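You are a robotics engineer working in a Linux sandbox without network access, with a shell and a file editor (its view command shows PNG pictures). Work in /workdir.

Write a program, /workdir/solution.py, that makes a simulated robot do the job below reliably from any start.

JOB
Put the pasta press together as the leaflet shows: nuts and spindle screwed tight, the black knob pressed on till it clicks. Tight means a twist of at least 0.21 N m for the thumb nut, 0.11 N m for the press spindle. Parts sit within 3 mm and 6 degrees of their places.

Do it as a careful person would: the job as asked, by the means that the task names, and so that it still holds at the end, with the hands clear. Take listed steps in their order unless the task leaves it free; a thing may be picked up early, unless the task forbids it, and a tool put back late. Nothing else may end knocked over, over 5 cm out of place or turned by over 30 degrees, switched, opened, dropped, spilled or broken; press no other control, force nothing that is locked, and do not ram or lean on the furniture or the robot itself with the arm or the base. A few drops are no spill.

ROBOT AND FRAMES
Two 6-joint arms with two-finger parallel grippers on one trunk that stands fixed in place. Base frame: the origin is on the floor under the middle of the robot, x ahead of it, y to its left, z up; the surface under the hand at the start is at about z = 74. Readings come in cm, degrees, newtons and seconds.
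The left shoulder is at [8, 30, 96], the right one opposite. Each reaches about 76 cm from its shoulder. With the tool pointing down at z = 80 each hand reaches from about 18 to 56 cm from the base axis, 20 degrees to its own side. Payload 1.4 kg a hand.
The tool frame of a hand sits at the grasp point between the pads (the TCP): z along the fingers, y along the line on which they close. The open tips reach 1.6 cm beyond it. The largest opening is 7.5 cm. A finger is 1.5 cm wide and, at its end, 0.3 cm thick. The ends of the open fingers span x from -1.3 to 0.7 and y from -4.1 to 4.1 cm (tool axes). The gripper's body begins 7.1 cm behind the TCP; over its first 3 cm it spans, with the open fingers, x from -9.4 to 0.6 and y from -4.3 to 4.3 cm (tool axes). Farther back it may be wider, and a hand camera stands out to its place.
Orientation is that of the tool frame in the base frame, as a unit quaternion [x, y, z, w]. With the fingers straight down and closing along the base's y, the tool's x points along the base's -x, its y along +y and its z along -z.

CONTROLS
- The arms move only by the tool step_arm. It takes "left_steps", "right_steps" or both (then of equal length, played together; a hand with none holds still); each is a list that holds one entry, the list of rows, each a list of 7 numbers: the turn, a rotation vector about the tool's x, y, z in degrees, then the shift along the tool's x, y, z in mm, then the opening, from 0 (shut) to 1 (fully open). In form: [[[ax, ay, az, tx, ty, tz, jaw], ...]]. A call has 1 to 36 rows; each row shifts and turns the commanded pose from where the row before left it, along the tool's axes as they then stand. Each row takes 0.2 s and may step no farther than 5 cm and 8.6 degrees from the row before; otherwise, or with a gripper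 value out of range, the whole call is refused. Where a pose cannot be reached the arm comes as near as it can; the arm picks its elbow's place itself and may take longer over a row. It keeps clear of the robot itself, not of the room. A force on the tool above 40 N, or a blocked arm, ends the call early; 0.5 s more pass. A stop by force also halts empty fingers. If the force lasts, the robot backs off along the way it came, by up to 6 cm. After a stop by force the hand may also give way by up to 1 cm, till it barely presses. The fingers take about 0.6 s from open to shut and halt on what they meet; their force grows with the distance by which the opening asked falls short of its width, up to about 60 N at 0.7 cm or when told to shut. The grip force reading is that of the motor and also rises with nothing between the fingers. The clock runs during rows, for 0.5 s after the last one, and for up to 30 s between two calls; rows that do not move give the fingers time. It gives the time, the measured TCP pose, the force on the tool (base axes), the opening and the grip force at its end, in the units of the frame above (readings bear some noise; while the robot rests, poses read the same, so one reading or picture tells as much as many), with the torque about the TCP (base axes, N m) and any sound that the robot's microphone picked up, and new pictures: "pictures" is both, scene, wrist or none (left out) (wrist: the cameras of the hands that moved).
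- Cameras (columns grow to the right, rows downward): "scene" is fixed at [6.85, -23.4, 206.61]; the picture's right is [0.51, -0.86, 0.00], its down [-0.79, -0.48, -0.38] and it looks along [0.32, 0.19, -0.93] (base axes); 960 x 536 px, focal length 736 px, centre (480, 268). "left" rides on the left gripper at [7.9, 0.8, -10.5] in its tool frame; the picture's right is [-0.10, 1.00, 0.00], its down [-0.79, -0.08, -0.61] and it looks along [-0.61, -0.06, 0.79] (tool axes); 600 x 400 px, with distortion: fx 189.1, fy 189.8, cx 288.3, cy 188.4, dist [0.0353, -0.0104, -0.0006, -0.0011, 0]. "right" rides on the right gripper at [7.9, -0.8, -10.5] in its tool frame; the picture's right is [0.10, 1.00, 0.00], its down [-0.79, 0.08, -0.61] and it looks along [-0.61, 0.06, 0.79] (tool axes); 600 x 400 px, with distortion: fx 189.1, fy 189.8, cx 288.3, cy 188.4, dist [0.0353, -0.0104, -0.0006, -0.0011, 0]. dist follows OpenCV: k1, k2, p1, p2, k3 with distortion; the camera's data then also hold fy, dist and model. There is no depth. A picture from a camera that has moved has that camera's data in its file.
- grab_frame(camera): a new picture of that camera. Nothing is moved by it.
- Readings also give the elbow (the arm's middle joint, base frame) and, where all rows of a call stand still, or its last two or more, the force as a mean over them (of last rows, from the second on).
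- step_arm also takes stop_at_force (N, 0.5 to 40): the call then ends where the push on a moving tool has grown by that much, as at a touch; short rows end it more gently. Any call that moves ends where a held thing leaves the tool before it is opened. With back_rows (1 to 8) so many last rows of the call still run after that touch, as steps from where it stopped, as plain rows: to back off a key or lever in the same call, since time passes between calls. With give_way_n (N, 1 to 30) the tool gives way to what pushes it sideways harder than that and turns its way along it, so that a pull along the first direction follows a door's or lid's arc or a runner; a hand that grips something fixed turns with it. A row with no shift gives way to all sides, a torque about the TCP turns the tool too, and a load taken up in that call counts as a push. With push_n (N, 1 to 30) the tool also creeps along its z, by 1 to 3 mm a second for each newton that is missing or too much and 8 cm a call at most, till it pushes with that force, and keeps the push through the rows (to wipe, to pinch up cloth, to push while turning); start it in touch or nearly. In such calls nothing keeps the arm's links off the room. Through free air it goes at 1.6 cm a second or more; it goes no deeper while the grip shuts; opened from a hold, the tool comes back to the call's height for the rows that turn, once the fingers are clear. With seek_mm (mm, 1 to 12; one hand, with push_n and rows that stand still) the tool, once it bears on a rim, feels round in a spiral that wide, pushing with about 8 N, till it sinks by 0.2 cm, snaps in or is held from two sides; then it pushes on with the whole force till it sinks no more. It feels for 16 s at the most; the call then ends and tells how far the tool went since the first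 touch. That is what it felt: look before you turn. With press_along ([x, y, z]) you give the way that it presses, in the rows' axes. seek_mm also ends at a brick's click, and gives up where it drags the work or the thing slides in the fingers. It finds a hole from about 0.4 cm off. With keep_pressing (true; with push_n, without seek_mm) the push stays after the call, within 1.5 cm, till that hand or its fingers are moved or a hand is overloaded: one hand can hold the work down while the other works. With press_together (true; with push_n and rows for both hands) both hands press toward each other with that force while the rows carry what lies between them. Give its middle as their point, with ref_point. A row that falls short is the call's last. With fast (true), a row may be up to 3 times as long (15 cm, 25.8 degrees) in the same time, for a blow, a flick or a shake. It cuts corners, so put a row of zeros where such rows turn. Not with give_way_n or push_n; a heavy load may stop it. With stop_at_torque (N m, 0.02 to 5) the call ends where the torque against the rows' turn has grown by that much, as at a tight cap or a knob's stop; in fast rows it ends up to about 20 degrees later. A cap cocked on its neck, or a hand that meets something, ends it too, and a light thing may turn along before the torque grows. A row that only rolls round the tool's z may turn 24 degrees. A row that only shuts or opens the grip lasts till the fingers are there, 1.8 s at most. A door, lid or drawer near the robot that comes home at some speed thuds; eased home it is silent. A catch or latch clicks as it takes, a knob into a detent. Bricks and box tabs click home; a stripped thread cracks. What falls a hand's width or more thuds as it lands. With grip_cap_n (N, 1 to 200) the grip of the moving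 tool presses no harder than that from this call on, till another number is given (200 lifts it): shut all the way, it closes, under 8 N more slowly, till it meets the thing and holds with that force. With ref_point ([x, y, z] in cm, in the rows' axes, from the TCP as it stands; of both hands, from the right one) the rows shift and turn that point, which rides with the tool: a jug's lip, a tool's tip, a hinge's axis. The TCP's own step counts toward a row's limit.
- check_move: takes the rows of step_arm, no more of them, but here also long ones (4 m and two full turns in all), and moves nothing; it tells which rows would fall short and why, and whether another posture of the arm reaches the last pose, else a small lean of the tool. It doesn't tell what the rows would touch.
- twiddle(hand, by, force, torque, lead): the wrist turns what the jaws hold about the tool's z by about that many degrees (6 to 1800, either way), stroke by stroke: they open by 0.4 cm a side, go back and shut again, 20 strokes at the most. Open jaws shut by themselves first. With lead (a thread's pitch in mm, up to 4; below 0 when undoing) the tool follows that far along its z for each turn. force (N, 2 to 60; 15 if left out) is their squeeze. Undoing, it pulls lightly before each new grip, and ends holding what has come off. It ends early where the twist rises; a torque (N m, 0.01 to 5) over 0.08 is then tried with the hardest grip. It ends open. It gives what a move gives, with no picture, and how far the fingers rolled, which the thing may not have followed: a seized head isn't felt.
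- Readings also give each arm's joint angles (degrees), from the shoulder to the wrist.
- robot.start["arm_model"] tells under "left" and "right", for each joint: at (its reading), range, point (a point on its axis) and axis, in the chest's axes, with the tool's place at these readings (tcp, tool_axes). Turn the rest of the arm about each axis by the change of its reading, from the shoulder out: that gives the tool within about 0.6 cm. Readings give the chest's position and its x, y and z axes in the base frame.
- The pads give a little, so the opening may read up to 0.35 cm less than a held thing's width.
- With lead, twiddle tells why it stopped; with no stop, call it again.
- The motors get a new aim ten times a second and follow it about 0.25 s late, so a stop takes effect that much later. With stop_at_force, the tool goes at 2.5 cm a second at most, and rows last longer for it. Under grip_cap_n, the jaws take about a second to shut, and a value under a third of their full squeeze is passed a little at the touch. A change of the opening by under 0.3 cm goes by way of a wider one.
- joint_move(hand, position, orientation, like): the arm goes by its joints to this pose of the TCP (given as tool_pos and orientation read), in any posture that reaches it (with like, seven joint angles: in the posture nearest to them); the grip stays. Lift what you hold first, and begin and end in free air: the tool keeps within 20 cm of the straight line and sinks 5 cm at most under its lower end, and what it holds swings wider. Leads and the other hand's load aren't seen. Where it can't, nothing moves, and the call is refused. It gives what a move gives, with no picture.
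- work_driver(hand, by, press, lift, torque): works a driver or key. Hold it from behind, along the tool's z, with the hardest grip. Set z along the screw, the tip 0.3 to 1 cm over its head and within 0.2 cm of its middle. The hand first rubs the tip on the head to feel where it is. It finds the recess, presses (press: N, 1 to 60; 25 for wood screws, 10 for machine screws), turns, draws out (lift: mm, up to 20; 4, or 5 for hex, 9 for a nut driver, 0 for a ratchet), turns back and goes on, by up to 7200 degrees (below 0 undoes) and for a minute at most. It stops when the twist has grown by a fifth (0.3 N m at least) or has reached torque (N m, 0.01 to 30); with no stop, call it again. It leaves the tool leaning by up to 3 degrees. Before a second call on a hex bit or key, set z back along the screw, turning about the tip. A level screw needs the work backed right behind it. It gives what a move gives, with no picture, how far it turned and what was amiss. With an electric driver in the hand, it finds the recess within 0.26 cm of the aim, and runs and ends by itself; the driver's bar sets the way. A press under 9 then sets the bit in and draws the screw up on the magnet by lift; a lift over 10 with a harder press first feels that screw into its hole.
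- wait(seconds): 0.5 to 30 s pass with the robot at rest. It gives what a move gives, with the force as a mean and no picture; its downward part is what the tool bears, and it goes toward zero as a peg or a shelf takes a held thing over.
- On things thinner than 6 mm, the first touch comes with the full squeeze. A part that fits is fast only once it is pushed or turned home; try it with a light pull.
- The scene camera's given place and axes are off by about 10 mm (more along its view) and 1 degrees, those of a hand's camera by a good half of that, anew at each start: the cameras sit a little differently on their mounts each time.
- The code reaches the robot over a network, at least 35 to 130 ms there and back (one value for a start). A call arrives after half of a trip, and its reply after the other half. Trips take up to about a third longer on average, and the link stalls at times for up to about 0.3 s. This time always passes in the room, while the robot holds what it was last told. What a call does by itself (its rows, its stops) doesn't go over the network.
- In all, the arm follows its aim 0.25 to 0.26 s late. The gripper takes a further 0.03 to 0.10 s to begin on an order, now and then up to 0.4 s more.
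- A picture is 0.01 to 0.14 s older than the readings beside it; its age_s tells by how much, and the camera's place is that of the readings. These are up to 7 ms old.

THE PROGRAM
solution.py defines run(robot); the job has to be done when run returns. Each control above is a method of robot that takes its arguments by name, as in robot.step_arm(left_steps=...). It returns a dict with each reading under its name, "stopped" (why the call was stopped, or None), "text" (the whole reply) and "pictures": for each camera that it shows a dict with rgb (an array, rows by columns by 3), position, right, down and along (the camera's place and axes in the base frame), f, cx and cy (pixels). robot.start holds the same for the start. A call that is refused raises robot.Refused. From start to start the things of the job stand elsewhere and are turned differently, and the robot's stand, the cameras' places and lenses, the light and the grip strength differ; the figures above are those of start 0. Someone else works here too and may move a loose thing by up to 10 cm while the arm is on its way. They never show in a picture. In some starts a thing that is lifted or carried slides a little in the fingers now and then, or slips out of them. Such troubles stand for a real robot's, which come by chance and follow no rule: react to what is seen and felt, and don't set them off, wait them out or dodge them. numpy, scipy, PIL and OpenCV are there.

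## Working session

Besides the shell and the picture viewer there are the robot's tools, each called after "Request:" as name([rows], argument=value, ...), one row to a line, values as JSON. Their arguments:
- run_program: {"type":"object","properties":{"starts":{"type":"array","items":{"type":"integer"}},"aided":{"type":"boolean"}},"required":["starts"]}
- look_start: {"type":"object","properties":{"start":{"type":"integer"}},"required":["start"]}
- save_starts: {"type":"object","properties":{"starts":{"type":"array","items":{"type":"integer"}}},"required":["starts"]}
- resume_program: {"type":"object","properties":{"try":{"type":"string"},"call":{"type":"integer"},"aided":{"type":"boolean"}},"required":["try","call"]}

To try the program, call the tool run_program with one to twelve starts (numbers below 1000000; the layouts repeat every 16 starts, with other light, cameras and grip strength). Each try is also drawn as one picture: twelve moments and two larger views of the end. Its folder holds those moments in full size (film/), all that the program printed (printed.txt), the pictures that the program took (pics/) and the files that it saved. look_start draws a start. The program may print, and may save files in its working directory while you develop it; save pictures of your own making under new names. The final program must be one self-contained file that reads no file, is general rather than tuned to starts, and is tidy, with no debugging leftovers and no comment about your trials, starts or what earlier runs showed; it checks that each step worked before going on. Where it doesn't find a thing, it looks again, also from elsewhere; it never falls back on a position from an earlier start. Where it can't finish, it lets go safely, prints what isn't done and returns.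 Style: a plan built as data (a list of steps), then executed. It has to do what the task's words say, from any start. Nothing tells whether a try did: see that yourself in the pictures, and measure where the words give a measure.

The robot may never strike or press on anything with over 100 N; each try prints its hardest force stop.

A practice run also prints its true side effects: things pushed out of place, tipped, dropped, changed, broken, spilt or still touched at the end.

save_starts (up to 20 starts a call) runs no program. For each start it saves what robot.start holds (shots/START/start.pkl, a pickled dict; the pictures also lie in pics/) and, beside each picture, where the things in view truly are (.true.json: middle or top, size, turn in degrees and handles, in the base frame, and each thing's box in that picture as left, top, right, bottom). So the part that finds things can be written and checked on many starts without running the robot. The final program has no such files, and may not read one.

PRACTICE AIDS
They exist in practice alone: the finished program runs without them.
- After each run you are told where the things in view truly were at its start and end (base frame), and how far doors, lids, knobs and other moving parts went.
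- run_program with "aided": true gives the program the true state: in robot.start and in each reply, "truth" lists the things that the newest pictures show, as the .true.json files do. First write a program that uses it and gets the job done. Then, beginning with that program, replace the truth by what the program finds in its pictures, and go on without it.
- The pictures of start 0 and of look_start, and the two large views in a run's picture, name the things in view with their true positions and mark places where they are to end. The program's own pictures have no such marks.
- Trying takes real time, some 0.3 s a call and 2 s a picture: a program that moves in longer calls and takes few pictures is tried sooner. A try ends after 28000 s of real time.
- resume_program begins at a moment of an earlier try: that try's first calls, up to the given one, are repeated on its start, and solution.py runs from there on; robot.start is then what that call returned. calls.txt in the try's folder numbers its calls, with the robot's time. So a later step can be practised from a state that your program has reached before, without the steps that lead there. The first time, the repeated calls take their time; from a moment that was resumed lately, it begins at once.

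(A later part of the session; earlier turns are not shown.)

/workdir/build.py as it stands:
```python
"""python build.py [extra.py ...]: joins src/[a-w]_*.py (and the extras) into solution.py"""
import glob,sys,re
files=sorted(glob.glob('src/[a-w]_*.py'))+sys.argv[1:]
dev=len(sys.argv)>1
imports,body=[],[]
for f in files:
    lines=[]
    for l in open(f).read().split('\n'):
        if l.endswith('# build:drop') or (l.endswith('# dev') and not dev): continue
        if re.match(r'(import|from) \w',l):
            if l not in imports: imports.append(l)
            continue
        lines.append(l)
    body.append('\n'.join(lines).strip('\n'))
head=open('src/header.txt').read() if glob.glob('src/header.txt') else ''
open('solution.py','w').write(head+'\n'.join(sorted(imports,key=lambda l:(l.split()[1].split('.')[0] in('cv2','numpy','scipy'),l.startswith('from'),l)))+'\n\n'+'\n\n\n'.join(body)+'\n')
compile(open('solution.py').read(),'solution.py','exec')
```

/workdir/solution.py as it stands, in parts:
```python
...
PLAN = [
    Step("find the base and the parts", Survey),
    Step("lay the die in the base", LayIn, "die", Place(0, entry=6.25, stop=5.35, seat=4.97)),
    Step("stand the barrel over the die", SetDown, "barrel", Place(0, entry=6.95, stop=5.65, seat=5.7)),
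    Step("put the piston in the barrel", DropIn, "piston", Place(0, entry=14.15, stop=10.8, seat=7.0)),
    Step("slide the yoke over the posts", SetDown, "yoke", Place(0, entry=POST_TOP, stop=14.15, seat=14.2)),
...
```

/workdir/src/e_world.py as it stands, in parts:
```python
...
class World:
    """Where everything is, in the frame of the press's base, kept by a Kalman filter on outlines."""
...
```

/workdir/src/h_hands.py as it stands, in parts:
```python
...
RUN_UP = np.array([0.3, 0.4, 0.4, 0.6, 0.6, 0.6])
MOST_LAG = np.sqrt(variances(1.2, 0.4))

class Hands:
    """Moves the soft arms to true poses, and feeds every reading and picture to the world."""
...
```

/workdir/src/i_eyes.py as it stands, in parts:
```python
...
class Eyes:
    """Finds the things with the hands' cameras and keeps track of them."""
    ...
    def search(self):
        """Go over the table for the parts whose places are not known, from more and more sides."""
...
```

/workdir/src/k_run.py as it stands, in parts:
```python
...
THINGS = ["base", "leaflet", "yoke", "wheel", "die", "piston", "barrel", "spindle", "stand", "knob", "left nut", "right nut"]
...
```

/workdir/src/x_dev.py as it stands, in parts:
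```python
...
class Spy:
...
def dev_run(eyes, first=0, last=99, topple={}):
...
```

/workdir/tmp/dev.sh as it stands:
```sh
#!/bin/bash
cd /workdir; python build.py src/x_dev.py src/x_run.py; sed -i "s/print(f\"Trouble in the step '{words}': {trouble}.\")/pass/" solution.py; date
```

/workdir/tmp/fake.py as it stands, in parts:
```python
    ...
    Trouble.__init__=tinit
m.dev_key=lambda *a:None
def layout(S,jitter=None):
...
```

```bash
cd /workdir && python - <<'EOF'
import re,glob,numpy as np
np.set_printoptions(precision=1,suppress=True,linewidth=200)
for f in sorted(glob.glob('runs/029*/log.txt'))[:6]:
    out=[];cum=np.zeros(3);n=0;first=None
    for l in open(f):
        if l.startswith('=='):
            if n: out.append(f'{step}:{n}x{first}{cum}')
            step=l.split()[1];cum=np.zeros(3);n=0
        m=re.search(r'settle miss \[(.*?)\]',l)
        if m:
            v=np.array(m.group(1).split(),float);s=np.linalg.norm(v)
            if n==0:first=v
            cum=cum+v*s/(s+1.5);n+=1
    print(f[5:16],*[re.sub(' +',' ',o) for o in out])
EOF
```

```text
029_start48 1:5x[-1.4 -0.3 -1.8][-0.7 -0.1 0.3] 2:10x[-1.1 -0.4 -3.7][-0.6 1.1 -1.1] 3:4x[ 0.3 -2.6 -2.7][ 0.4 -2. -4.3] 4:8x[-1.3 0.2 -1.6][ 0.7 0.7 -0.6] 5:8x[-0. -0.3 2.7][ 0.9 -0.9 3.3] 6:3x[-1. 0.3 -3.3][-0.2 0.4 -1.8] 7:3x[-0.6 -2. 1.3][-0.6 -1.5 0.8] 8:4x[ 0.3 -0.5 0.5][-0.7 -0.2 0.1] 9:1x[-0.1 -1. -1.9][-0.1 -0.6 -1.1] 10:1x[-0. 0.3 0.3][-0. 0.1 0.1] 11:7x[ 0.2 1.5 -1.6][-0.1 0.7 -2.3] 13:11x[ 0.9 -0.2 3.3][1.6 0. 1.6] 14:5x[-1.8 0.9 -0.9][-0.6 0.6 -1.6]
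029_start49 1:7x[-3.1 2.5 -3.8][-1.2 -0.1 1.4] 2:8x[-0.8 -0. -1.9][-1. -0.7 -1.3] 3:4x[-0.6 0.4 -1. ][-0.8 0.5 -2.5] 4:8x[-1.5 0.6 -0.8][ 1.3 0.5 -0.5] 5:3x[ 0.9 -0.7 0.5][1.4 0.2 0.3] 6:2x[-1.2 -0.9 -2.5][-0.5 -0.8 -1.2] 7:6x[-1.3 -1.6 1.6][-0.8 -0.8 1.6] 8:2x[-1.1 0.2 -0.8][-0.5 0.1 -0.1] 10:1x[-2.9 -0.3 2.2][-2.1 -0.2 1.6] 11:2x[ 0.7 1.9 -0.7][ 0.5 1.2 -1.6] 12:2x[-1.1 0.1 -0.1][-0.6 -0.2 0.3] 13:4x[1.3 0.2 3.7][0.4 0.3 1.3] 14:5x[-2. 0.8 -5. ][-2.2 0.6 -3.9]
029_start50 1:8x[-2.2 1.9 -2.1][-1.2 -0.3 1.4] 2:7x[-2.2 -0. -1.2][-1.8 -0.8 -0.4] 3:3x[-0.4 1.4 -0.6][-0.5 0.7 -0.6] 4:3x[ 0.7 1.1 -0.6][ 0.2 0.7 -0.5] 5:6x[0.8 0.3 2.7][0.8 0.1 2.2] 6:1x[ 0. 0.9 -1.7][ 0. 0.5 -0.9] 7:4x[-2.9 3.9 -1.1][-2.5 3.9 -2.2] 11:4x[ 0.3 0.6 -0.8][-0.1 0.4 -1.6] 12:1x[0.4 0.6 2.2][0.3 0.4 1.3] 13:3x[-0.8 0.2 -0.1][-0.2 -0.1 0. ] 14:6x[-4.9 1.8 -5.2][-3. 2.4 -5.4]
029_start51 1:13x[-3.4 0.4 -2.2][-1. -1.2 0.3] 2:8x[-1.4 1.1 0.5][-1.1 0.6 1. ] 3:5x[-1.7 0.9 -1. ][-1.2 1.4 -1.8] 4:11x[-2.1 0.6 -0.6][0.1 0.4 1.4] 5:12x[ 0.6 -1.8 3.3][ 1.8 -1.5 3.6] 6:5x[ 0. -1.2 -2.2][-0.5 0.2 -1.8] 7:8x[-3.7 -2.9 -4.9][-0.8 -1.6 1.5] 8:1x[-0.7 0.1 -2.3][-0.4 0. -1.4] 9:1x[0.9 2.8 6.1][0.8 2.3 5. ] 10:1x[-1.7 -1.5 5.4][-1.4 -1.2 4.3] 11:5x[-0.7 0.5 -0.8][-1.4 -0.8 -1. ] 12:1x[1.1 2.3 1.6][0.7 1.5 1.1] 13:5x[ 0. 1.1 -0.8][ 0.5 0.5 -1.1] 14:11x[-4.3 2.5 -5.3][-2.3 3.5 -4.2]
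029_start52 1:8x[-1.1 0.4 -1.7][-1.7 0.9 -0.2] 2:6x[-0.7 -1.2 -3.6][-2. 0.9 -1. ] 3:5x[ 1.7 -3.4 -3.9][ 1.5 -3.4 -1.4] 4:4x[-0. 0.7 -0.6][0.3 0.4 0.4] 5:10x[-0.9 -0.4 -3.4][-0.3 -0.4 -1.1] 6:4x[ 0.5 -0.3 1.5][-0.2 0.3 -1.5] 7:3x[ 0.1 -0.3 0.8][-0.1 -0.1 -0.2] 8:2x[0.3 0.1 0. ][-0.6 0.2 -0.5] 10:1x[-1.8 -2.2 2.5][-1.3 -1.6 1.8] 11:4x[-0.4 1.2 -2. ][-0.5 0.4 -1.8] 12:1x[-0.2 0.6 1.1][-0.1 0.3 0.5] 13:5x[2.5 0.6 4.1][2.7 0.5 1.8] 14:8x[-2.8 4.4 -5.4][-3. 5. -7.4]
029_start53 1:6x[-1.6 -0.2 -1.7][-1.5 -0.7 1.1] 2:5x[-1.4 1.1 -1.5][-3. -0.2 -0.1] 3:8x[-1.3 1.8 -0.2][ 0.2 1.9 -1.1] 4:5x[-1.5 -0.1 -0.2][-1.6 1.2 -0.9] 5:7x[ 0.1 -0.4 1.1][ 0.8 0.1 -0.8] 6:5x[-0.3 -0.3 -1.1][-0.3 -0.1 0.5] 7:2x[ 0.8 -1.3 0. ][ 0.3 -0.7 0. ] 10:1x[-3. -0.8 2.7][-2.2 -0.6 2. ] 11:6x[-1.1 0.6 0.9][-1. 0.5 -1.3] 12:2x[ 1. -0.6 1.3][ 0.8 -0.1 1.3] 13:9x[-0.6 1.8 0.4][ 0.5 1.2 -1.8] 14:12x[-2.8 1.4 -0.8][-2.3 -0.2 -2.1]
```

```bash
cd /workdir && sed -i 's/MOST_LAG = np.sqrt(variances(1.2, 0.4))/MOST_LAG = np.sqrt(variances(2.5, 0.9))/' src/h_hands.py && tmp/dev.sh; cat > tmp/fk.sh <<'EOF'
#!/bin/bash
cd /workdir; export OMP_NUM_THREADS=1; (timeout 560 python tmp/fake.py 0,1,2,3,4,5,6,7 v > tmp/f0.txt 2>&1 &  timeout 560 python tmp/fake.py 8,9,10,11,12,13,14,15 v > tmp/f1.txt 2>&1; wait); grep -h -E "calls|FAIL|RAISE|Error|LIMIT" tmp/f0.txt tmp/f1.txt | uniq | cut -c1-150 | head -40
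EOF
chmod +x tmp/fk.sh; tmp/fk.sh
```

```text
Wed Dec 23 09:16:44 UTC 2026
  RAISE ('the barrel does not go in',) [('<module>', 69), ('accomplish', 1892), ('do', 1449)]
FAILED stand the barrel over the die
0 calls 927 pics 440 robot s 1952 cpu 39 margin 28.6 1:l5 2:l34
  RAISE ('the barrel does not go in',) [('<module>', 69), ('accomplish', 1892), ('do', 1449)]
FAILED stand the barrel over the die
1 calls 928 pics 440 robot s 1955 cpu 34 margin 24.5 1:l3 2:l32
  RAISE ('the barrel does not go in',) [('<module>', 69), ('accomplish', 1892), ('do', 1449)]
FAILED stand the barrel over the die
2 calls 929 pics 442 robot s 1956 cpu 30 margin 28.4 1:l2 2:l28
  RAISE ('the barrel does not go in',) [('<module>', 69), ('accomplish', 1892), ('do', 1449)]
FAILED stand the barrel over the die
3 calls 930 pics 442 robot s 1959 cpu 35 margin 28.7 1:l4 2:l31
  RAISE ('the barrel does not go in',) [('<module>', 69), ('accomplish', 1892), ('do', 1449)]
FAILED stand the barrel over the die
4 calls 929 pics 442 robot s 1956 cpu 25 margin 27.7 1:l2 2:l23
  RAISE ('the barrel does not go in',) [('<module>', 69), ('accomplish', 1892), ('do', 1449)]
FAILED stand the barrel over the die
5 calls 929 pics 442 robot s 1957 cpu 29 margin 28.7 1:l3 2:l26
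  RAISE ('the barrel does not go in',) [('<module>', 69), ('accomplish', 1892), ('do', 1449)]
FAILED stand the barrel over the die
6 calls 929 pics 442 robot s 1957 cpu 30 margin 29.0 1:l3 2:l27
  RAISE ('the barrel does not go in',) [('<module>', 69), ('accomplish', 1892), ('do', 1449)]
FAILED stand the barrel over the die
7 calls 930 pics 442 robot s 1956 cpu 31 margin 27.5 1:l2 2:l29
  RAISE ('the barrel does not go in',) [('<module>', 69), ('accomplish', 1892), ('do', 1449)]
FAILED stand the barrel over the die
8 calls 930 pics 442 robot s 2022 cpu 29 margin 26.4 1:l2 2:l27
  RAISE ('the barrel does not go in',) [('<module>', 69), ('accomplish', 1892), ('do', 1449)]
FAILED stand the barrel over the die
9 calls 929 pics 442 robot s 1958 cpu 38 margin 28.8 1:l4 2:l34
  RAISE ('the barrel does not go in',) [('<module>', 69), ('accomplish', 1892), ('do', 1449)]
FAILED stand the barrel over the die
10 calls 929 pics 442 robot s 1955 cpu 27 margin 27.3 1:l2 2:l25
  RAISE ('the barrel does not go in',) [('<module>', 69), ('accomplish', 1892), ('do', 1449)]
FAILED stand the barrel over the die
11 calls 931 pics 442 robot s 1960 cpu 27 margin 28.8 1:l2 2:l25
  RAISE ('the barrel does not go in',) [('<module>', 69), ('accomplish', 1892), ('do', 1449)]
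FAILED stand the barrel over the die
12 calls 928 pics 440 robot s 1955 cpu 29 margin 28.8 1:l3 2:l26
  RAISE ('the barrel does not go in',) [('<module>', 69), ('accomplish', 1892), ('do', 1449)]
```

```bash
cd /workdir && sed -i 's/^m.dev_key=lambda \*a:None/m.dev_key=lambda *a:None\nfor k in WEIGHT: WEIGHT[k]=0.0/' tmp/fake.py && tmp/fk.sh
```

```text
0 calls 740 pics 203 robot s 1139 cpu 43 margin 2.5 1:l3 2:l4 3:l5 4:r2 5:l4 6:l3 7:r4 8:r4 9:l1 10:r2 11:r3 12:r3 13:r3 14:l3 15:-0
1 calls 741 pics 203 robot s 1121 cpu 45 margin 2.5 1:l3 2:l4 3:l5 4:r2 5:l3 6:l3 7:r3 8:r4 9:l2 10:r2 11:r4 12:r4 13:r3 14:l3 15:-0
2 calls 738 pics 203 robot s 1120 cpu 50 margin 2.4 1:l2 2:l3 3:l5 4:r3 5:l4 6:l4 7:r4 8:r4 9:l2 10:r2 11:r4 12:r5 13:r4 14:l4 15:-0
3 calls 739 pics 203 robot s 1123 cpu 49 margin 2.5 1:l3 2:l5 3:l5 4:r3 5:l4 6:l4 7:r5 8:r4 9:l2 10:r2 11:r3 12:r3 13:r3 14:l3 15:-0
4 calls 738 pics 203 robot s 1126 cpu 52 margin 2.5 1:l3 2:l4 3:l5 4:r4 5:l3 6:l3 7:r4 8:r4 9:l2 10:r3 11:r4 12:r5 13:r5 14:l3 15:-1
5 calls 737 pics 203 robot s 1122 cpu 55 margin 2.5 1:l4 2:l5 3:l6 4:r2 5:l5 6:l3 7:r4 8:r4 9:l2 10:r2 11:r4 12:r5 13:r3 14:l3 15:-0
6 calls 735 pics 203 robot s 1119 cpu 54 margin 2.5 1:l3 2:l4 3:l7 4:r3 5:l4 6:l3 7:r4 8:r4 9:l2 10:r2 11:r4 12:r6 13:r4 14:l3 15:-0
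7 calls 738 pics 203 robot s 1128 cpu 52 margin 2.5 1:l3 2:l5 3:l5 4:r3 5:l4 6:l4 7:r4 8:r5 9:l2 10:r4 11:r4 12:r4 13:r3 14:l3 15:-1
8 calls 736 pics 203 robot s 1114 cpu 42 margin 2.5 1:l3 2:l4 3:l4 4:r2 5:l3 6:l3 7:r4 8:r3 9:l2 10:r2 11:r3 12:r3 13:r3 14:l3 15:-0
9 calls 740 pics 203 robot s 1129 cpu 50 margin 2.5 1:l2 2:l4 3:l4 4:r2 5:l6 6:l4 7:r4 8:r4 9:l2 10:r2 11:r3 12:r5 13:r3 14:l3 15:-0
10 calls 733 pics 201 robot s 1116 cpu 48 margin 2.4 1:l2 2:l4 3:l6 4:r3 5:l3 6:l4 7:r3 8:r4 9:l2 10:r2 11:r4 12:r4 13:r4 14:l3 15:-0
11 calls 737 pics 203 robot s 1121 cpu 61 margin 2.5 1:l3 2:l4 3:l6 4:r3 5:l6 6:l4 7:r6 8:r6 9:l3 10:r4 11:r6 12:r4 13:r3 14:l3 15:-0
12 calls 738 pics 203 robot s 1135 cpu 53 margin 2.5 1:l3 2:l3 3:l4 4:r3 5:l5 6:l4 7:r6 8:r4 9:l2 10:r2 11:r3 12:r4 13:r4 14:l3 15:-1
13 calls 752 pics 201 robot s 1153 cpu 57 margin 3.2 1:l3 2:l5 3:l6 4:r3 5:l5 6:l4 7:r3 8:r5 9:l3 10:r3 11:r4 12:r5 13:r4 14:l3 15:-0
14 calls 737 pics 203 robot s 1117 cpu 52 margin 2.4 1:l3 2:l4 3:l5 4:r3 5:l4 6:l3 7:r4 8:r4 9:l2 10:r3 11:r4 12:r5 13:r3 14:l3 15:-0
15 calls 738 pics 203 robot s 1120 cpu 48 margin 2.5 1:l3 2:l4 3:l6 4:r2 5:l4 6:l3 7:r5 8:r5 9:l2 10:r3 11:r3 12:r3 13:r3 14:l2 15:-0
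```

```bash
cd /workdir && cat > src/header.txt <<'EOF'
"""Puts the pasta press together: die, barrel, piston, yoke, two thumb nuts, spindle, wheel and knob.

The arms' readings are too coarse for the fits, so the outlines of the parts are matched to the pictures of both
hands' cameras, and one filter keeps the poses of the parts together with the errors of the arms. One hand works
while the other one watches. PLAN, near the end, lists the steps; each checks its result and is tried again if it fails.

Lengths are in cm, angles in degrees and forces in N unless said otherwise. Poses are 4 x 4 matrices.
"""
EOF
python build.py && wc solution.py && python -m pyflakes solution.py 2>&1 | head; grep -n -E "note\(|dev_|debug|# dev" solution.py; cp -r src old/src_033
```

```text
 1893 11432 94879 solution.py
python3.13: No module named pyflakes
```

Request:
run_program(starts=[64,65,66,67,68,69,70,71,72,73,74,75])

```text
start 64: the program ran to its end; ended at 1779 s after 769 calls; force stops 0; side effects: none; picture: runs/033_start64/film.png
truly, at the start (base frame, cm): pasta die middle [46.3, 8.3, 75.0], turned -73.0 degrees; press barrel middle [49.3, 30.2, 78.2], turned -82.0 degrees; press piston middle [48.1, 21.6, 76.1], turned -118.0 degrees; press yoke middle [35.6, -16.2, 75.1], turned -106.0 degrees; hand wheel middle [62.2, -25.4, 75.1], turned -97.0 degrees; thumb nut middle [59.5, -0.5, 74.8], turned -76.0 degrees; thumb nut middle [51.2, -18.8, 74.8], turned -97.0 degrees; press spindle middle [48.5, -38.0, 80.3], turned -90.0 degrees; spindle knob middle [51.8, 15.3, 75.0], turned -99.0 degrees; leaflet middle [74.7, 5.3, 87.3], turned -95.0 degrees
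truly, at the end (base frame, cm): press barrel middle [50.1, -5.1, 83.9], turned -83.0 degrees; press yoke middle [50.0, -5.0, 89.3], turned -91.0 degrees; hand wheel middle [50.0, -5.0, 94.2], turned -46.0 degrees; thumb nut middle [50.0, 0.2, 90.8], turned -113.0 degrees; thumb nut middle [50.0, -10.2, 90.8], turned -129.0 degrees; press spindle middle [50.0, -5.0, 90.9], turned -45.0 degrees; spindle knob middle [50.0, -5.0, 96.5], turned -128.0 degrees
The pasta press is put together.

start 65: the program ran to its end; ended at 1999 s after 837 calls; force stops 0; side effects: none; picture: runs/033_start65/film.png
truly, at the start (base frame, cm): pasta die middle [34.7, -0.3, 75.0], turned -82.0 degrees; press barrel middle [39.7, 27.7, 78.2], turned -124.0 degrees; press piston middle [48.6, 21.4, 76.1], turned -98.0 degrees; press yoke middle [35.7, -13.5, 75.1], turned -71.0 degrees; hand wheel middle [43.4, -27.5, 75.1], turned -89.0 degrees; thumb nut middle [41.1, 8.5, 74.8], turned -125.0 degrees; thumb nut middle [51.6, -19.6, 74.8], turned -77.0 degrees; spindle knob middle [47.6, 7.3, 75.0], turned -81.0 degrees; leaflet middle [73.9, -0.5, 87.3], turned -86.0 degrees
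truly, at the end (base frame, cm): press barrel middle [50.0, -4.9, 83.9], turned -169.0 degrees; press yoke middle [49.9, -5.0, 89.3], turned -90.0 degrees; hand wheel middle [49.9, -5.0, 94.2], turned -51.0 degrees; thumb nut middle [50.0, 0.2, 90.8], turned 172.0 degrees; thumb nut middle [50.0, -10.2, 90.8], turned -110.0 degrees; press spindle middle [49.9, -5.0, 90.9], turned -50.0 degrees; spindle knob middle [49.9, -5.0, 96.5], turned -64.0 degrees
Trouble in the step 'put the piston in the barrel': the piston is not seen where it was.
Trouble in the step 'slide the yoke over the posts': the yoke slipped out of the fingers.
The pasta press is put together.

start 66: the program ran to its end; ended at 2002 s after 844 calls; force stops 0; side effects: none; picture: runs/033_start66/film.png
truly, at the start (base frame, cm): pasta die middle [33.2, 1.4, 75.0], turned -78.0 degrees; press barrel middle [39.7, 27.3, 78.2], turned -90.0 degrees; press piston middle [47.0, 21.2, 76.1], turned -108.0 degrees; press yoke middle [40.5, -18.4, 75.1], turned -72.0 degrees; hand wheel middle [63.5, -19.1, 75.1], turned -102.0 degrees; thumb nut middle [61.3, 6.2, 74.8], turned -121.0 degrees; thumb nut middle [50.5, -23.2, 74.8], turned -83.0 degrees; spindle knob middle [43.3, 10.2, 75.0], turned -113.0 degrees
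truly, at the end (base frame, cm): press barrel middle [50.1, -5.0, 83.9], turned -44.0 degrees; press piston middle [50.1, -5.0, 83.1], turned -98.0 degrees; press yoke middle [50.0, -5.1, 89.3], turned -90.0 degrees; hand wheel middle [50.0, -5.1, 94.2], turned -51.0 degrees; thumb nut middle [50.0, 0.2, 90.8], turned -163.0 degrees; thumb nut middle [50.0, -10.2, 90.8], turned -120.0 degrees; press spindle middle [50.0, -5.1, 90.9], turned -51.0 degrees; spindle knob middle [50.0, -5.1, 96.5], turned -131.0 degrees
Trouble in the step 'stand the barrel over the die': the barrel is not seen where it was.
Trouble in the step 'stand the barrel over the die': the barrel is not seen where it was.
Trouble in the step 'stand the barrel over the die': the barrel is not seen where it was.
Trouble in the step 'stand the barrel over the die': the barrel is not seen where it was.
Trouble in the step 'stand the barrel over the die': the barrel is not seen where it was.
Trouble in the step 'stand the barrel over the die': the barrel is not seen where it was.
The pasta press is put together.

start 67: the program ran to its end; ended at 2034 s after 826 calls; force stops 0; side effects: none; picture: runs/033_start67/film.png
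truly, at the start (base frame, cm): pasta die middle [44.1, 11.9, 75.0], turned -81.0 degrees; press barrel middle [62.6, 23.3, 78.2], turned -127.0 degrees; press piston middle [35.8, 13.3, 76.1], turned -86.0 degrees; press yoke middle [41.7, -23.8, 75.1], turned -119.0 degrees; hand wheel middle [53.6, -27.6, 75.1], turned -81.0 degrees; thumb nut middle [58.2, 10.8, 74.8], turned -76.0 degrees; thumb nut middle [50.3, -18.9, 74.8], turned -97.0 degrees; press spindle middle [48.5, -38.0, 80.3], turned -90.0 degrees; spindle knob middle [45.4, 19.6, 75.0], turned -88.0 degrees; leaflet middle [75.6, -14.9, 87.3], turned -100.0 degrees
truly, at the end (base frame, cm): press barrel middle [49.9, -5.0, 83.9], turned -123.0 degrees; press yoke middle [49.9, -5.0, 89.3], turned -90.0 degrees; hand wheel middle [50.0, -4.9, 94.2], turned -50.0 degrees; thumb nut middle [50.0, 0.2, 90.8], turned -113.0 degrees; thumb nut middle [50.0, -10.2, 90.8], turned -138.0 degrees; press spindle middle [49.9, -5.0, 90.9], turned -50.0 degrees; spindle knob middle [49.9, -5.0, 96.5], turned 67.0 degrees
Trouble in the step 'lay the die in the base': the die slipped out of the fingers.
Trouble in the step 'press the knob on': the knob slipped out of the fingers.
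The pasta press is put together.

start 68: the program ran to its end; ended at 1916 s after 835 calls; force stops 0; side effects: none; picture: runs/033_start68/film.png
truly, at the start (base frame, cm): pasta die middle [39.3, 7.0, 75.0], turned -73.0 degrees; press barrel middle [47.0, 30.2, 78.2], turned -125.0 degrees; press piston middle [45.6, 18.3, 76.1], turned -124.0 degrees; press yoke middle [43.6, -22.4, 75.1], turned -58.0 degrees; hand wheel middle [63.6, -21.4, 75.1], turned -110.0 degrees; thumb nut middle [48.7, 8.2, 74.8], turned -81.0 degrees; thumb nut middle [53.0, -23.9, 74.8], turned -101.0 degrees; press spindle middle [48.5, -38.0, 80.3], turned -90.0 degrees; spindle knob middle [53.6, 7.1, 75.0], turned -79.0 degrees; leaflet middle [75.4, 9.0, 87.3], turned -92.0 degrees
truly, at the end (base frame, cm): press barrel middle [50.0, -4.9, 83.9], turned -125.0 degrees; press yoke middle [50.0, -5.0, 89.3], turned 90.0 degrees; hand wheel middle [50.0, -5.0, 94.2], turned -106.0 degrees; thumb nut middle [50.0, 0.2, 90.8], turned -56.0 degrees; thumb nut middle [50.0, -10.2, 90.8], turned -136.0 degrees; press spindle middle [50.0, -5.0, 90.9], turned -45.0 degrees; spindle knob middle [50.0, -5.0, 96.5], turned -81.0 degrees
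Trouble in the step 'lay the die in the base': the piston is not seen where it was.
Trouble in the step 'set the right nut on its post': the nut is not seen where it was.
The pasta press is put together.

start 69: the program ran to its end; ended at 1872 s after 788 calls; force stops 0; side effects: none; picture: runs/033_start69/film.png
truly, at the start (base frame, cm): pasta die middle [45.5, 8.4, 75.0], turned -99.0 degrees; press barrel middle [58.1, 26.1, 78.2], turned -92.0 degrees; press piston middle [48.3, 19.0, 76.1], turned -100.0 degrees; press yoke middle [37.1, -16.2, 75.1], turned -87.0 degrees; hand wheel middle [58.1, -29.9, 75.1], turned -92.0 degrees; thumb nut middle [53.9, 10.8, 74.8], turned -85.0 degrees; thumb nut middle [47.0, -20.7, 74.8], turned -72.0 degrees; press spindle middle [48.5, -38.0, 80.3], turned -90.0 degrees; spindle knob middle [59.6, 17.7, 75.0], turned -94.0 degrees; leaflet middle [76.9, -10.2, 87.3], turned -85.0 degrees
truly, at the end (base frame, cm): press barrel middle [50.1, -5.1, 83.9], turned -83.0 degrees; press yoke middle [50.0, -5.1, 89.3], turned -90.0 degrees; hand wheel middle [50.0, -5.1, 94.2], turned -106.0 degrees; thumb nut middle [50.0, 0.2, 90.8], turned -124.0 degrees; thumb nut middle [50.0, -10.2, 90.8], turned -117.0 degrees; press spindle middle [50.0, -5.1, 90.9], turned -45.0 degrees; spindle knob middle [50.0, -5.1, 96.5], turned -108.0 degrees
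Trouble in the step 'put the wheel on the spindle': the wheel slipped out of the fingers.
The pasta press is put together.

start 70: the program ran to its end; ended at 1877 s after 764 calls; force stops 0; side effects: none; picture: runs/033_start70/film.png
truly, at the start (base frame, cm): pasta die middle [47.7, 11.2, 75.0], turned -74.0 degrees; press barrel middle [65.9, 13.6, 78.2], turned -73.0 degrees; press piston middle [37.0, 14.6, 76.1], turned -72.0 degrees; press yoke middle [38.7, -14.6, 75.1], turned -92.0 degrees; hand wheel middle [57.8, -28.8, 75.1], turned -85.0 degrees; thumb nut middle [61.4, 6.5, 74.8], turned -83.0 degrees; thumb nut middle [52.7, -18.3, 74.8], turned -60.0 degrees; spindle knob middle [47.4, 18.0, 75.0], turned -89.0 degrees; leaflet middle [80.6, -14.5, 87.3], turned -71.0 degrees
truly, at the end (base frame, cm): press barrel middle [50.0, -5.0, 83.9], turned -58.0 degrees; press yoke middle [49.9, -5.1, 89.3], turned -90.0 degrees; hand wheel middle [50.0, -5.0, 94.2], turned -45.0 degrees; thumb nut middle [50.0, 0.2, 90.8], turned -120.0 degrees; thumb nut middle [50.0, -10.2, 90.8], turned -95.0 degrees; press spindle middle [49.9, -5.1, 90.9], turned -45.0 degrees; spindle knob middle [49.9, -5.1, 96.5], turned -124.0 degrees
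Trouble in the step 'stand the barrel over the die': the left hand has no clear way.
The pasta press is put together.

start 71: the program ran to its end; ended at 2006 s after 835 calls; force stops 0; side effects: none; picture: runs/033_start71/film.png
truly, at the start (base frame, cm): pasta die middle [34.6, -1.2, 75.0], turned -113.0 degrees; press barrel middle [54.8, 25.9, 78.2], turned -54.0 degrees; press piston middle [41.1, 13.3, 76.1], turned -75.0 degrees; press yoke middle [39.9, -18.8, 75.1], turned -69.0 degrees; hand wheel middle [64.2, -26.5, 75.1], turned -101.0 degrees; thumb nut middle [51.3, 11.3, 74.8], turned -114.0 degrees; thumb nut middle [51.1, -22.6, 74.8], turned -54.0 degrees; press spindle middle [48.5, -38.0, 80.3], turned -90.0 degrees; spindle knob middle [56.6, 14.6, 75.0], turned -86.0 degrees; leaflet middle [76.0, 5.7, 87.3], turned -73.0 degrees
truly, at the end (base frame, cm): press barrel middle [50.0, -5.1, 83.9], turned -49.0 degrees; press yoke middle [50.0, -5.1, 89.3], turned 90.0 degrees; hand wheel middle [50.0, -5.1, 94.2], turned -48.0 degrees; thumb nut middle [50.0, 0.2, 90.8], turned -167.0 degrees; thumb nut middle [50.0, -10.2, 90.8], turned -84.0 degrees; press spindle middle [50.0, -5.1, 90.9], turned -47.0 degrees; spindle knob middle [50.0, -5.1, 96.5], turned -119.0 degrees
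Trouble in the step 'set the left nut on its post': the nut slipped out of the fingers.
Trouble in the step 'set the left nut on its post': the left nut lay so that it had to be turned first.
The pasta press is put together.

start 72: the program ran to its end; ended at 1956 s after 793 calls; force stops 0; side effects: none; picture: runs/033_start72/film.png
truly, at the start (base frame, cm): pasta die middle [36.5, 6.2, 75.0], turned -103.0 degrees; press barrel middle [44.4, 29.9, 78.2], turned -91.0 degrees; press piston middle [40.9, 17.4, 76.1], turned -67.0 degrees; press yoke middle [37.4, -26.3, 75.1], turned -87.0 degrees; hand wheel middle [57.6, -27.4, 75.1], turned -99.0 degrees; thumb nut middle [59.7, 6.4, 74.8], turned -122.0 degrees; thumb nut middle [48.8, -23.5, 74.8], turned -108.0 degrees; press spindle middle [48.5, -38.0, 80.3], turned -90.0 degrees; spindle knob middle [57.7, 15.3, 75.0], turned -74.0 degrees; leaflet middle [76.7, -13.7, 87.3], turned -85.0 degrees
truly, at the end (base frame, cm): press barrel middle [50.0, -5.0, 83.9], turned -91.0 degrees; press yoke middle [50.0, -5.0, 89.3], turned -90.0 degrees; hand wheel middle [50.0, -5.0, 94.2], turned -51.0 degrees; thumb nut middle [50.0, 0.2, 90.8], turned -163.0 degrees; thumb nut middle [50.0, -10.2, 90.8], turned -136.0 degrees; press spindle middle [50.0, -5.0, 90.9], turned -51.0 degrees; spindle knob middle [50.0, -5.0, 96.5], turned -108.0 degrees
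Trouble in the step 'slide the yoke over the posts': the yoke is not seen where it was.
The pasta press is put together.

start 73: the program ran to its end; ended at 215 s after 82 calls; force stops 0; side effects: none; picture: runs/033_start73/film.png
truly, at the start (base frame, cm): pasta die middle [48.5, 10.4, 75.0], turned -78.0 degrees; press barrel middle [59.4, 22.3, 78.2], turned -88.0 degrees; press piston middle [47.1, 19.9, 76.1], turned -60.0 degrees; press yoke middle [43.6, -23.9, 75.1], turned -101.0 degrees; hand wheel middle [55.7, -27.5, 75.1], turned -85.0 degrees; thumb nut middle [59.2, 5.1, 74.8], turned -99.0 degrees; thumb nut middle [51.3, -17.9, 74.8], turned -98.0 degrees; spindle knob middle [54.7, 15.9, 75.0], turned -107.0 degrees; leaflet middle [72.9, -9.1, 87.3], turned -88.0 degrees
truly, at the end (base frame, cm): pasta die middle [77.5, 15.3, 76.2], turned -157.0 degrees; press barrel middle [59.4, 22.3, 78.2], turned -88.0 degrees; press piston middle [47.1, 19.9, 76.1], turned -60.0 degrees; press yoke middle [43.6, -23.9, 75.1], turned -101.0 degrees; hand wheel middle [55.7, -27.5, 75.1], turned -85.0 degrees; thumb nut middle [59.2, 5.1, 74.8], turned -99.0 degrees; thumb nut middle [51.3, -17.9, 74.8], turned -98.0 degrees; press spindle middle [48.5, -38.0, 80.3], turned -90.0 degrees; spindle knob middle [54.7, 15.9, 75.0], turned -107.0 degrees
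Trouble in the step 'lay the die in the base': the die slipped out of the fingers.
Trouble in the step 'lay the die in the base': the left hand has no place to look from.
Trouble in the step 'lay the die in the base': no hand has room to take the die.
Trouble in the step 'lay the die in the base': the left hand has no place to look from.
Trouble in the step 'lay the die in the base': no hand has room to take the die.
Trouble in the step 'lay the die in the base': the left hand has no place to look from.
Trouble in the step 'lay the die in the base': no hand has room to take the die.
Trouble in the step 'lay the die in the base': the left hand has no place to look from.
Trouble in the step 'lay the die in the base': no hand has room to take the die.
Trouble in the step 'lay the die in the base': the left hand has no place to look from.
Not done: lay the die in the base; stand the barrel over the die; put the piston in the barrel; slide the yoke over the posts; set the left nut on its post; run the left nut down; set the right nut on its post; tighten the right nut; tighten the left nut; try the right nut again; set the spindle in the yoke; tighten the spindle; put the wheel on the spindle; press the knob on; take the hands away.

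start 74: the program ran to its end; ended at 1763 s after 762 calls; force stops 0; side effects: none; picture: runs/033_start74/film.png
truly, at the start (base frame, cm): pasta die middle [40.7, 9.2, 75.0], turned -124.0 degrees; press barrel middle [56.2, 23.9, 78.2], turned -76.0 degrees; press piston middle [49.6, 10.5, 76.1], turned -93.0 degrees; press yoke middle [44.3, -25.9, 75.1], turned -122.0 degrees; hand wheel middle [57.0, -26.9, 75.1], turned -92.0 degrees; thumb nut middle [56.0, 9.5, 74.8], turned -75.0 degrees; thumb nut middle [62.9, -12.7, 74.8], turned -76.0 degrees; spindle knob middle [57.5, 17.8, 75.0], turned -86.0 degrees
truly, at the end (base frame, cm): press barrel middle [50.1, -5.0, 83.9], turned -72.0 degrees; press yoke middle [50.0, -5.0, 89.3], turned -90.0 degrees; hand wheel middle [50.0, -5.0, 94.2], turned -46.0 degrees; thumb nut middle [50.0, 0.2, 90.8], turned -141.0 degrees; thumb nut middle [50.0, -10.2, 90.8], turned -103.0 degrees; press spindle middle [50.0, -5.0, 90.9], turned -46.0 degrees; spindle knob middle [50.0, -5.0, 96.5], turned -119.0 degrees
The pasta press is put together.

start 75: the program ran to its end; ended at 1757 s after 739 calls; force stops 0; side effects: none; picture: runs/033_start75/film.png
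truly, at the start (base frame, cm): pasta die middle [38.8, -0.3, 75.0], turned -107.0 degrees; press barrel middle [65.3, 12.9, 78.2], turned -109.0 degrees; press piston middle [46.3, 19.4, 76.1], turned -114.0 degrees; press yoke middle [35.2, -24.8, 75.1], turned -90.0 degrees; hand wheel middle [58.5, -31.8, 75.1], turned -92.0 degrees; thumb nut middle [58.0, 7.9, 74.8], turned -125.0 degrees; thumb nut middle [52.4, -23.8, 74.8], turned -83.0 degrees; spindle knob middle [58.2, 18.4, 75.0], turned -128.0 degrees
truly, at the end (base frame, cm): press barrel middle [50.0, -5.0, 83.9], turned -94.0 degrees; press piston middle [50.1, -5.0, 83.1], turned -65.0 degrees; press yoke middle [50.0, -5.0, 89.3], turned -89.0 degrees; hand wheel middle [58.5, -31.8, 75.1], turned -92.0 degrees; thumb nut middle [50.0, 0.2, 90.8], turned 156.0 degrees; thumb nut middle [50.0, -10.2, 90.8], turned -93.0 degrees; press spindle middle [48.5, -38.0, 80.3], turned -90.0 degrees; spindle knob middle [58.2, 18.4, 75.0], turned -128.0 degrees
Trouble in the step 'put the piston in the barrel': the piston slipped out of the fingers.
Trouble in the step 'put the piston in the barrel': the left hand was stopped on its way: stopped in row 1 (left hand): the held thing left the tool; the commanded pose is now the measured one.
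Trouble in the step 'slide the yoke over the posts': the yoke slipped out of the fingers.
Trouble in the step 'set the right nut on its post': the nut slipped out of the fingers.
Trouble in the step 'tighten the left nut': the fingers missed the left nut.
Trouble in the step 'tighten the left nut': the fingers came off the left nut.
Trouble in the step 'try the right nut again': the fingers missed the right nut.
Trouble in the step 'try the right nut again': the fingers missed the right nut.
Trouble in the step 'try the right nut again': the fingers missed the right nut.
Trouble in the step 'try the right nut again': the fingers missed the right nut.
Trouble in the step 'try the right nut again': the fingers missed the right nut.
Trouble in the step 'try the right nut again': the fingers missed the right nut.
Trouble in the step 'try the right nut again': the fingers missed the right nut.
Trouble in the step 'try the right nut again': the fingers missed the right nut.
Trouble in the step 'try the right nut again': the fingers missed the right nut.
Trouble in the step 'try the right nut again': the fingers missed the right nut.
Not done: try the right nut again; set the spindle in the yoke; tighten the spindle; put the wheel on the spindle; press the knob on; take the hands away.
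```

```bash
cd /workdir; ls runs/033_start75 | head; tail -5 runs/033_start75/calls.txt; ls runs/033_start75/pics | tail -4; cat runs/033_start75/pics/$(ls runs/033_start75/pics | grep json | tail -1)
```

```text
calls.txt
film
film.png
pics
printed.txt
solution.py
735 1748.1 s step_arm
736 1749.3 s step_arm
737 1751.2 s step_arm
738 1753.6 s step_arm
739 1757.2 s step_arm
791_left.json
791_left.png
791_right.json
791_right.png
{"position": [50.19, -23.91, 95.54], "right": [-0.9999, -0.0014, -0.0152], "down": [-0.0151, 0.2236, 0.9746], "along": [0.002, 0.9747, -0.2236], "f": 189.1, "cx": 288.3, "cy": 188.4, "fy": 189.8, "dist": [0.0353, -0.0104, -0.0006, -0.0011, 0], "model": "radial", "age_s": 0.037}
```

View /workdir/runs/033_start75/film.png

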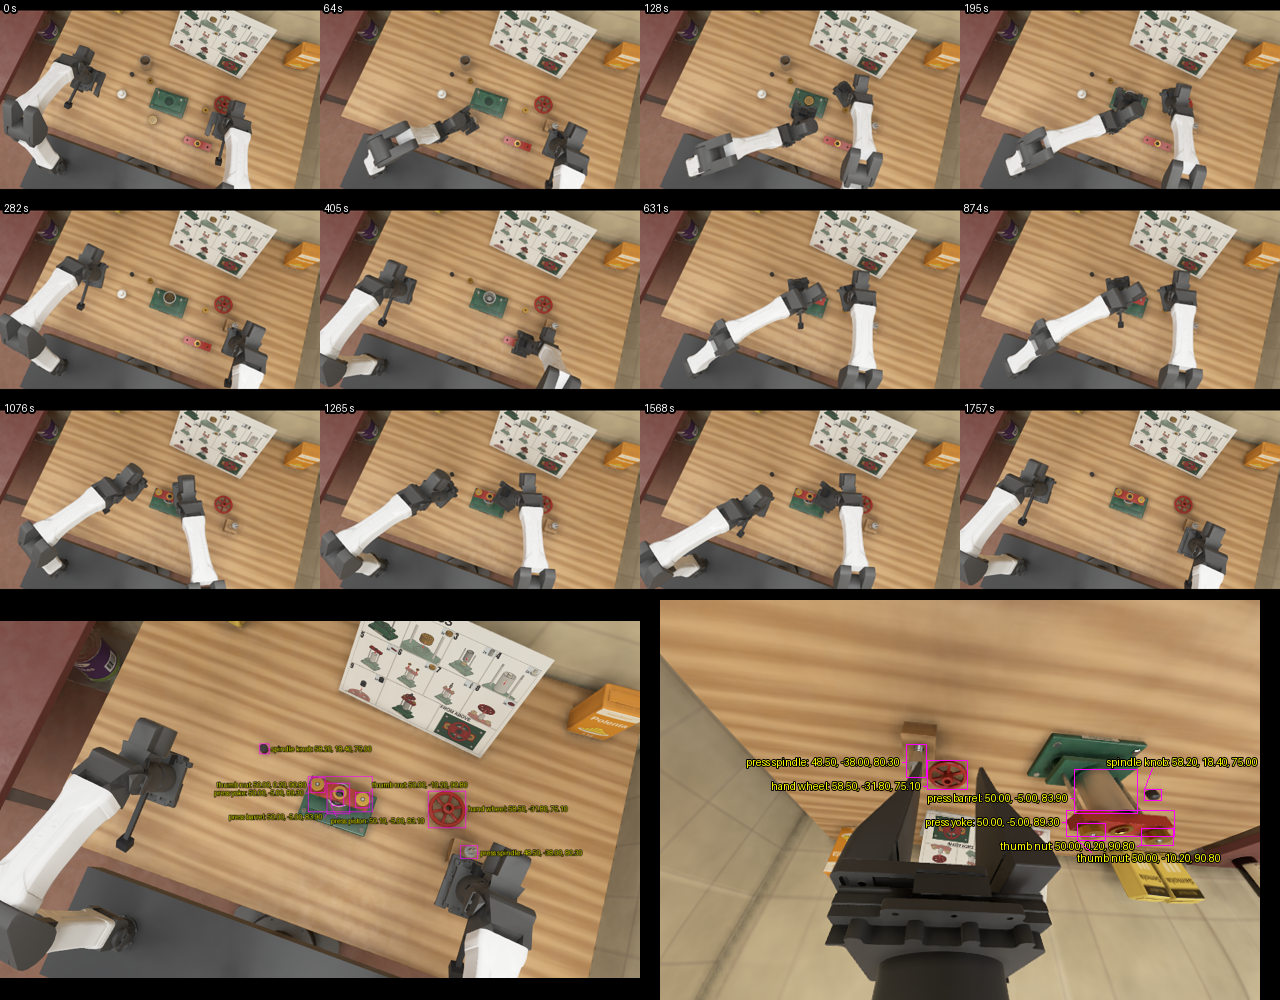

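View /workdir/runs/033_start73/film.png

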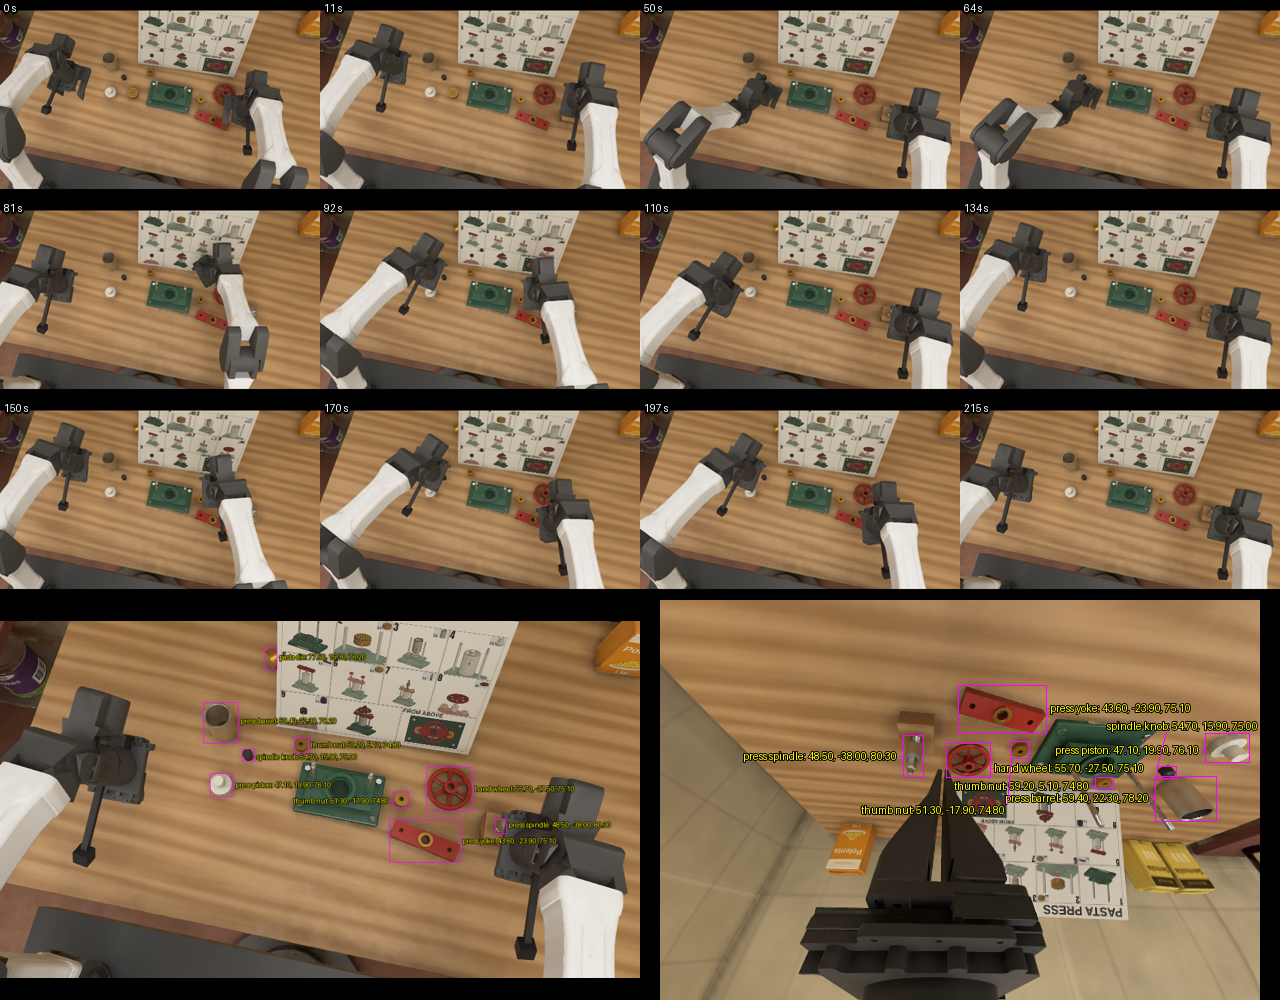

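```bash
cd /workdir && cat > src/x_run.py <<'EOF'
def run(robot):
    dev_run(Eyes(Hands(Spy(robot), World(THINGS))))
EOF
tmp/dev.sh
```

```text
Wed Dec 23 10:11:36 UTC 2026
```

Request:
run_program(starts=[75,66,73,70], aided=true)

```text
start 75: the program ran to its end; ended at 1835 s after 764 calls; force stops 0; side effects: none; picture: runs/034_start75/film.png
truly, at the start (base frame, cm): pasta die middle [38.8, -0.3, 75.0], turned -107.0 degrees; press barrel middle [65.3, 12.9, 78.2], turned -109.0 degrees; press piston middle [46.3, 19.4, 76.1], turned -114.0 degrees; press yoke middle [35.2, -24.8, 75.1], turned -90.0 degrees; hand wheel middle [58.5, -31.8, 75.1], turned -92.0 degrees; thumb nut middle [58.0, 7.9, 74.8], turned -125.0 degrees; thumb nut middle [52.4, -23.8, 74.8], turned -83.0 degrees; spindle knob middle [58.2, 18.4, 75.0], turned -128.0 degrees
truly, at the end (base frame, cm): press barrel middle [50.1, -5.0, 83.9], turned -104.0 degrees; press piston middle [50.0, -5.0, 83.1], turned -100.0 degrees; press yoke middle [50.0, -5.1, 89.3], turned -90.0 degrees; hand wheel middle [50.0, -5.0, 94.2], turned -52.0 degrees; thumb nut middle [50.0, 0.2, 90.8], turned -158.0 degrees; thumb nut middle [50.0, -10.2, 90.8], turned -121.0 degrees; press spindle middle [50.0, -5.1, 90.9], turned -51.0 degrees; spindle knob middle [50.0, -5.1, 96.5], turned -147.0 degrees
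done

start 66: the program ran to its end; ended at 752 s after 280 calls; force stops 0; side effects: none; picture: runs/034_start66/film.png
truly, at the start (base frame, cm): pasta die middle [33.2, 1.4, 75.0], turned -78.0 degrees; press barrel middle [39.7, 27.3, 78.2], turned -90.0 degrees; press piston middle [47.0, 21.2, 76.1], turned -108.0 degrees; press yoke middle [40.5, -18.4, 75.1], turned -72.0 degrees; hand wheel middle [63.5, -19.1, 75.1], turned -102.0 degrees; thumb nut middle [61.3, 6.2, 74.8], turned -121.0 degrees; thumb nut middle [50.5, -23.2, 74.8], turned -83.0 degrees; spindle knob middle [43.3, 10.2, 75.0], turned -113.0 degrees
truly, at the end (base frame, cm): press barrel middle [50.1, -5.0, 83.9], turned -140.0 degrees; press piston middle [50.1, -5.0, 83.1], turned -98.0 degrees; press yoke middle [50.0, -5.0, 89.3], turned -90.0 degrees; hand wheel middle [63.5, -19.1, 75.1], turned -102.0 degrees; thumb nut middle [57.1, 3.8, 75.4], turned 8.0 degrees; thumb nut middle [50.5, -23.2, 74.8], turned -83.0 degrees; press spindle middle [48.5, -38.0, 80.3], turned -90.0 degrees; spindle knob middle [43.3, 10.2, 75.0], turned -113.0 degrees
FAILED set the left nut on its post

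start 73: the program ran to its end; ended at 1899 s after 778 calls; force stops 0; side effects: none; picture: runs/034_start73/film.png
truly, at the start (base frame, cm): pasta die middle [48.5, 10.4, 75.0], turned -78.0 degrees; press barrel middle [59.4, 22.3, 78.2], turned -88.0 degrees; press piston middle [47.1, 19.9, 76.1], turned -60.0 degrees; press yoke middle [43.6, -23.9, 75.1], turned -101.0 degrees; hand wheel middle [55.7, -27.5, 75.1], turned -85.0 degrees; thumb nut middle [59.2, 5.1, 74.8], turned -99.0 degrees; thumb nut middle [51.3, -17.9, 74.8], turned -98.0 degrees; spindle knob middle [54.7, 15.9, 75.0], turned -107.0 degrees; leaflet middle [72.9, -9.1, 87.3], turned -88.0 degrees
truly, at the end (base frame, cm): press barrel middle [50.0, -4.9, 83.9], turned -77.0 degrees; press piston middle [50.0, -4.9, 83.1], turned -45.0 degrees; press yoke middle [50.0, -5.1, 89.3], turned -90.0 degrees; hand wheel middle [49.9, -5.1, 94.2], turned -49.0 degrees; thumb nut middle [50.0, 0.2, 90.8], turned -120.0 degrees; thumb nut middle [50.0, -10.2, 90.8], turned -133.0 degrees; press spindle middle [50.0, -5.1, 90.9], turned -48.0 degrees; spindle knob middle [50.0, -5.1, 96.5], turned -143.0 degrees; leaflet middle [72.9, -9.1, 87.3], turned -88.0 degrees
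done

start 70: the program ran to its end; ended at 1856 s after 767 calls; force stops 0; side effects: none; picture: runs/034_start70/film.png
truly, at the start (base frame, cm): pasta die middle [47.7, 11.2, 75.0], turned -74.0 degrees; press barrel middle [65.9, 13.6, 78.2], turned -73.0 degrees; press piston middle [37.0, 14.6, 76.1], turned -72.0 degrees; press yoke middle [38.7, -14.6, 75.1], turned -92.0 degrees; hand wheel middle [57.8, -28.8, 75.1], turned -85.0 degrees; thumb nut middle [61.4, 6.5, 74.8], turned -83.0 degrees; thumb nut middle [52.7, -18.3, 74.8], turned -60.0 degrees; spindle knob middle [47.4, 18.0, 75.0], turned -89.0 degrees; leaflet middle [80.6, -14.5, 87.3], turned -71.0 degrees
truly, at the end (base frame, cm): press barrel middle [50.0, -4.9, 83.9], turned -59.0 degrees; press piston middle [50.0, -4.9, 83.1], turned -51.0 degrees; press yoke middle [50.0, -5.1, 89.3], turned -90.0 degrees; hand wheel middle [50.0, -5.1, 94.2], turned -45.0 degrees; thumb nut middle [50.0, 0.2, 90.8], turned -121.0 degrees; thumb nut middle [50.0, -10.2, 90.8], turned -88.0 degrees; press spindle middle [50.0, -5.1, 90.9], turned -44.0 degrees; spindle knob middle [50.0, -5.1, 96.5], turned -93.0 degrees
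done
```

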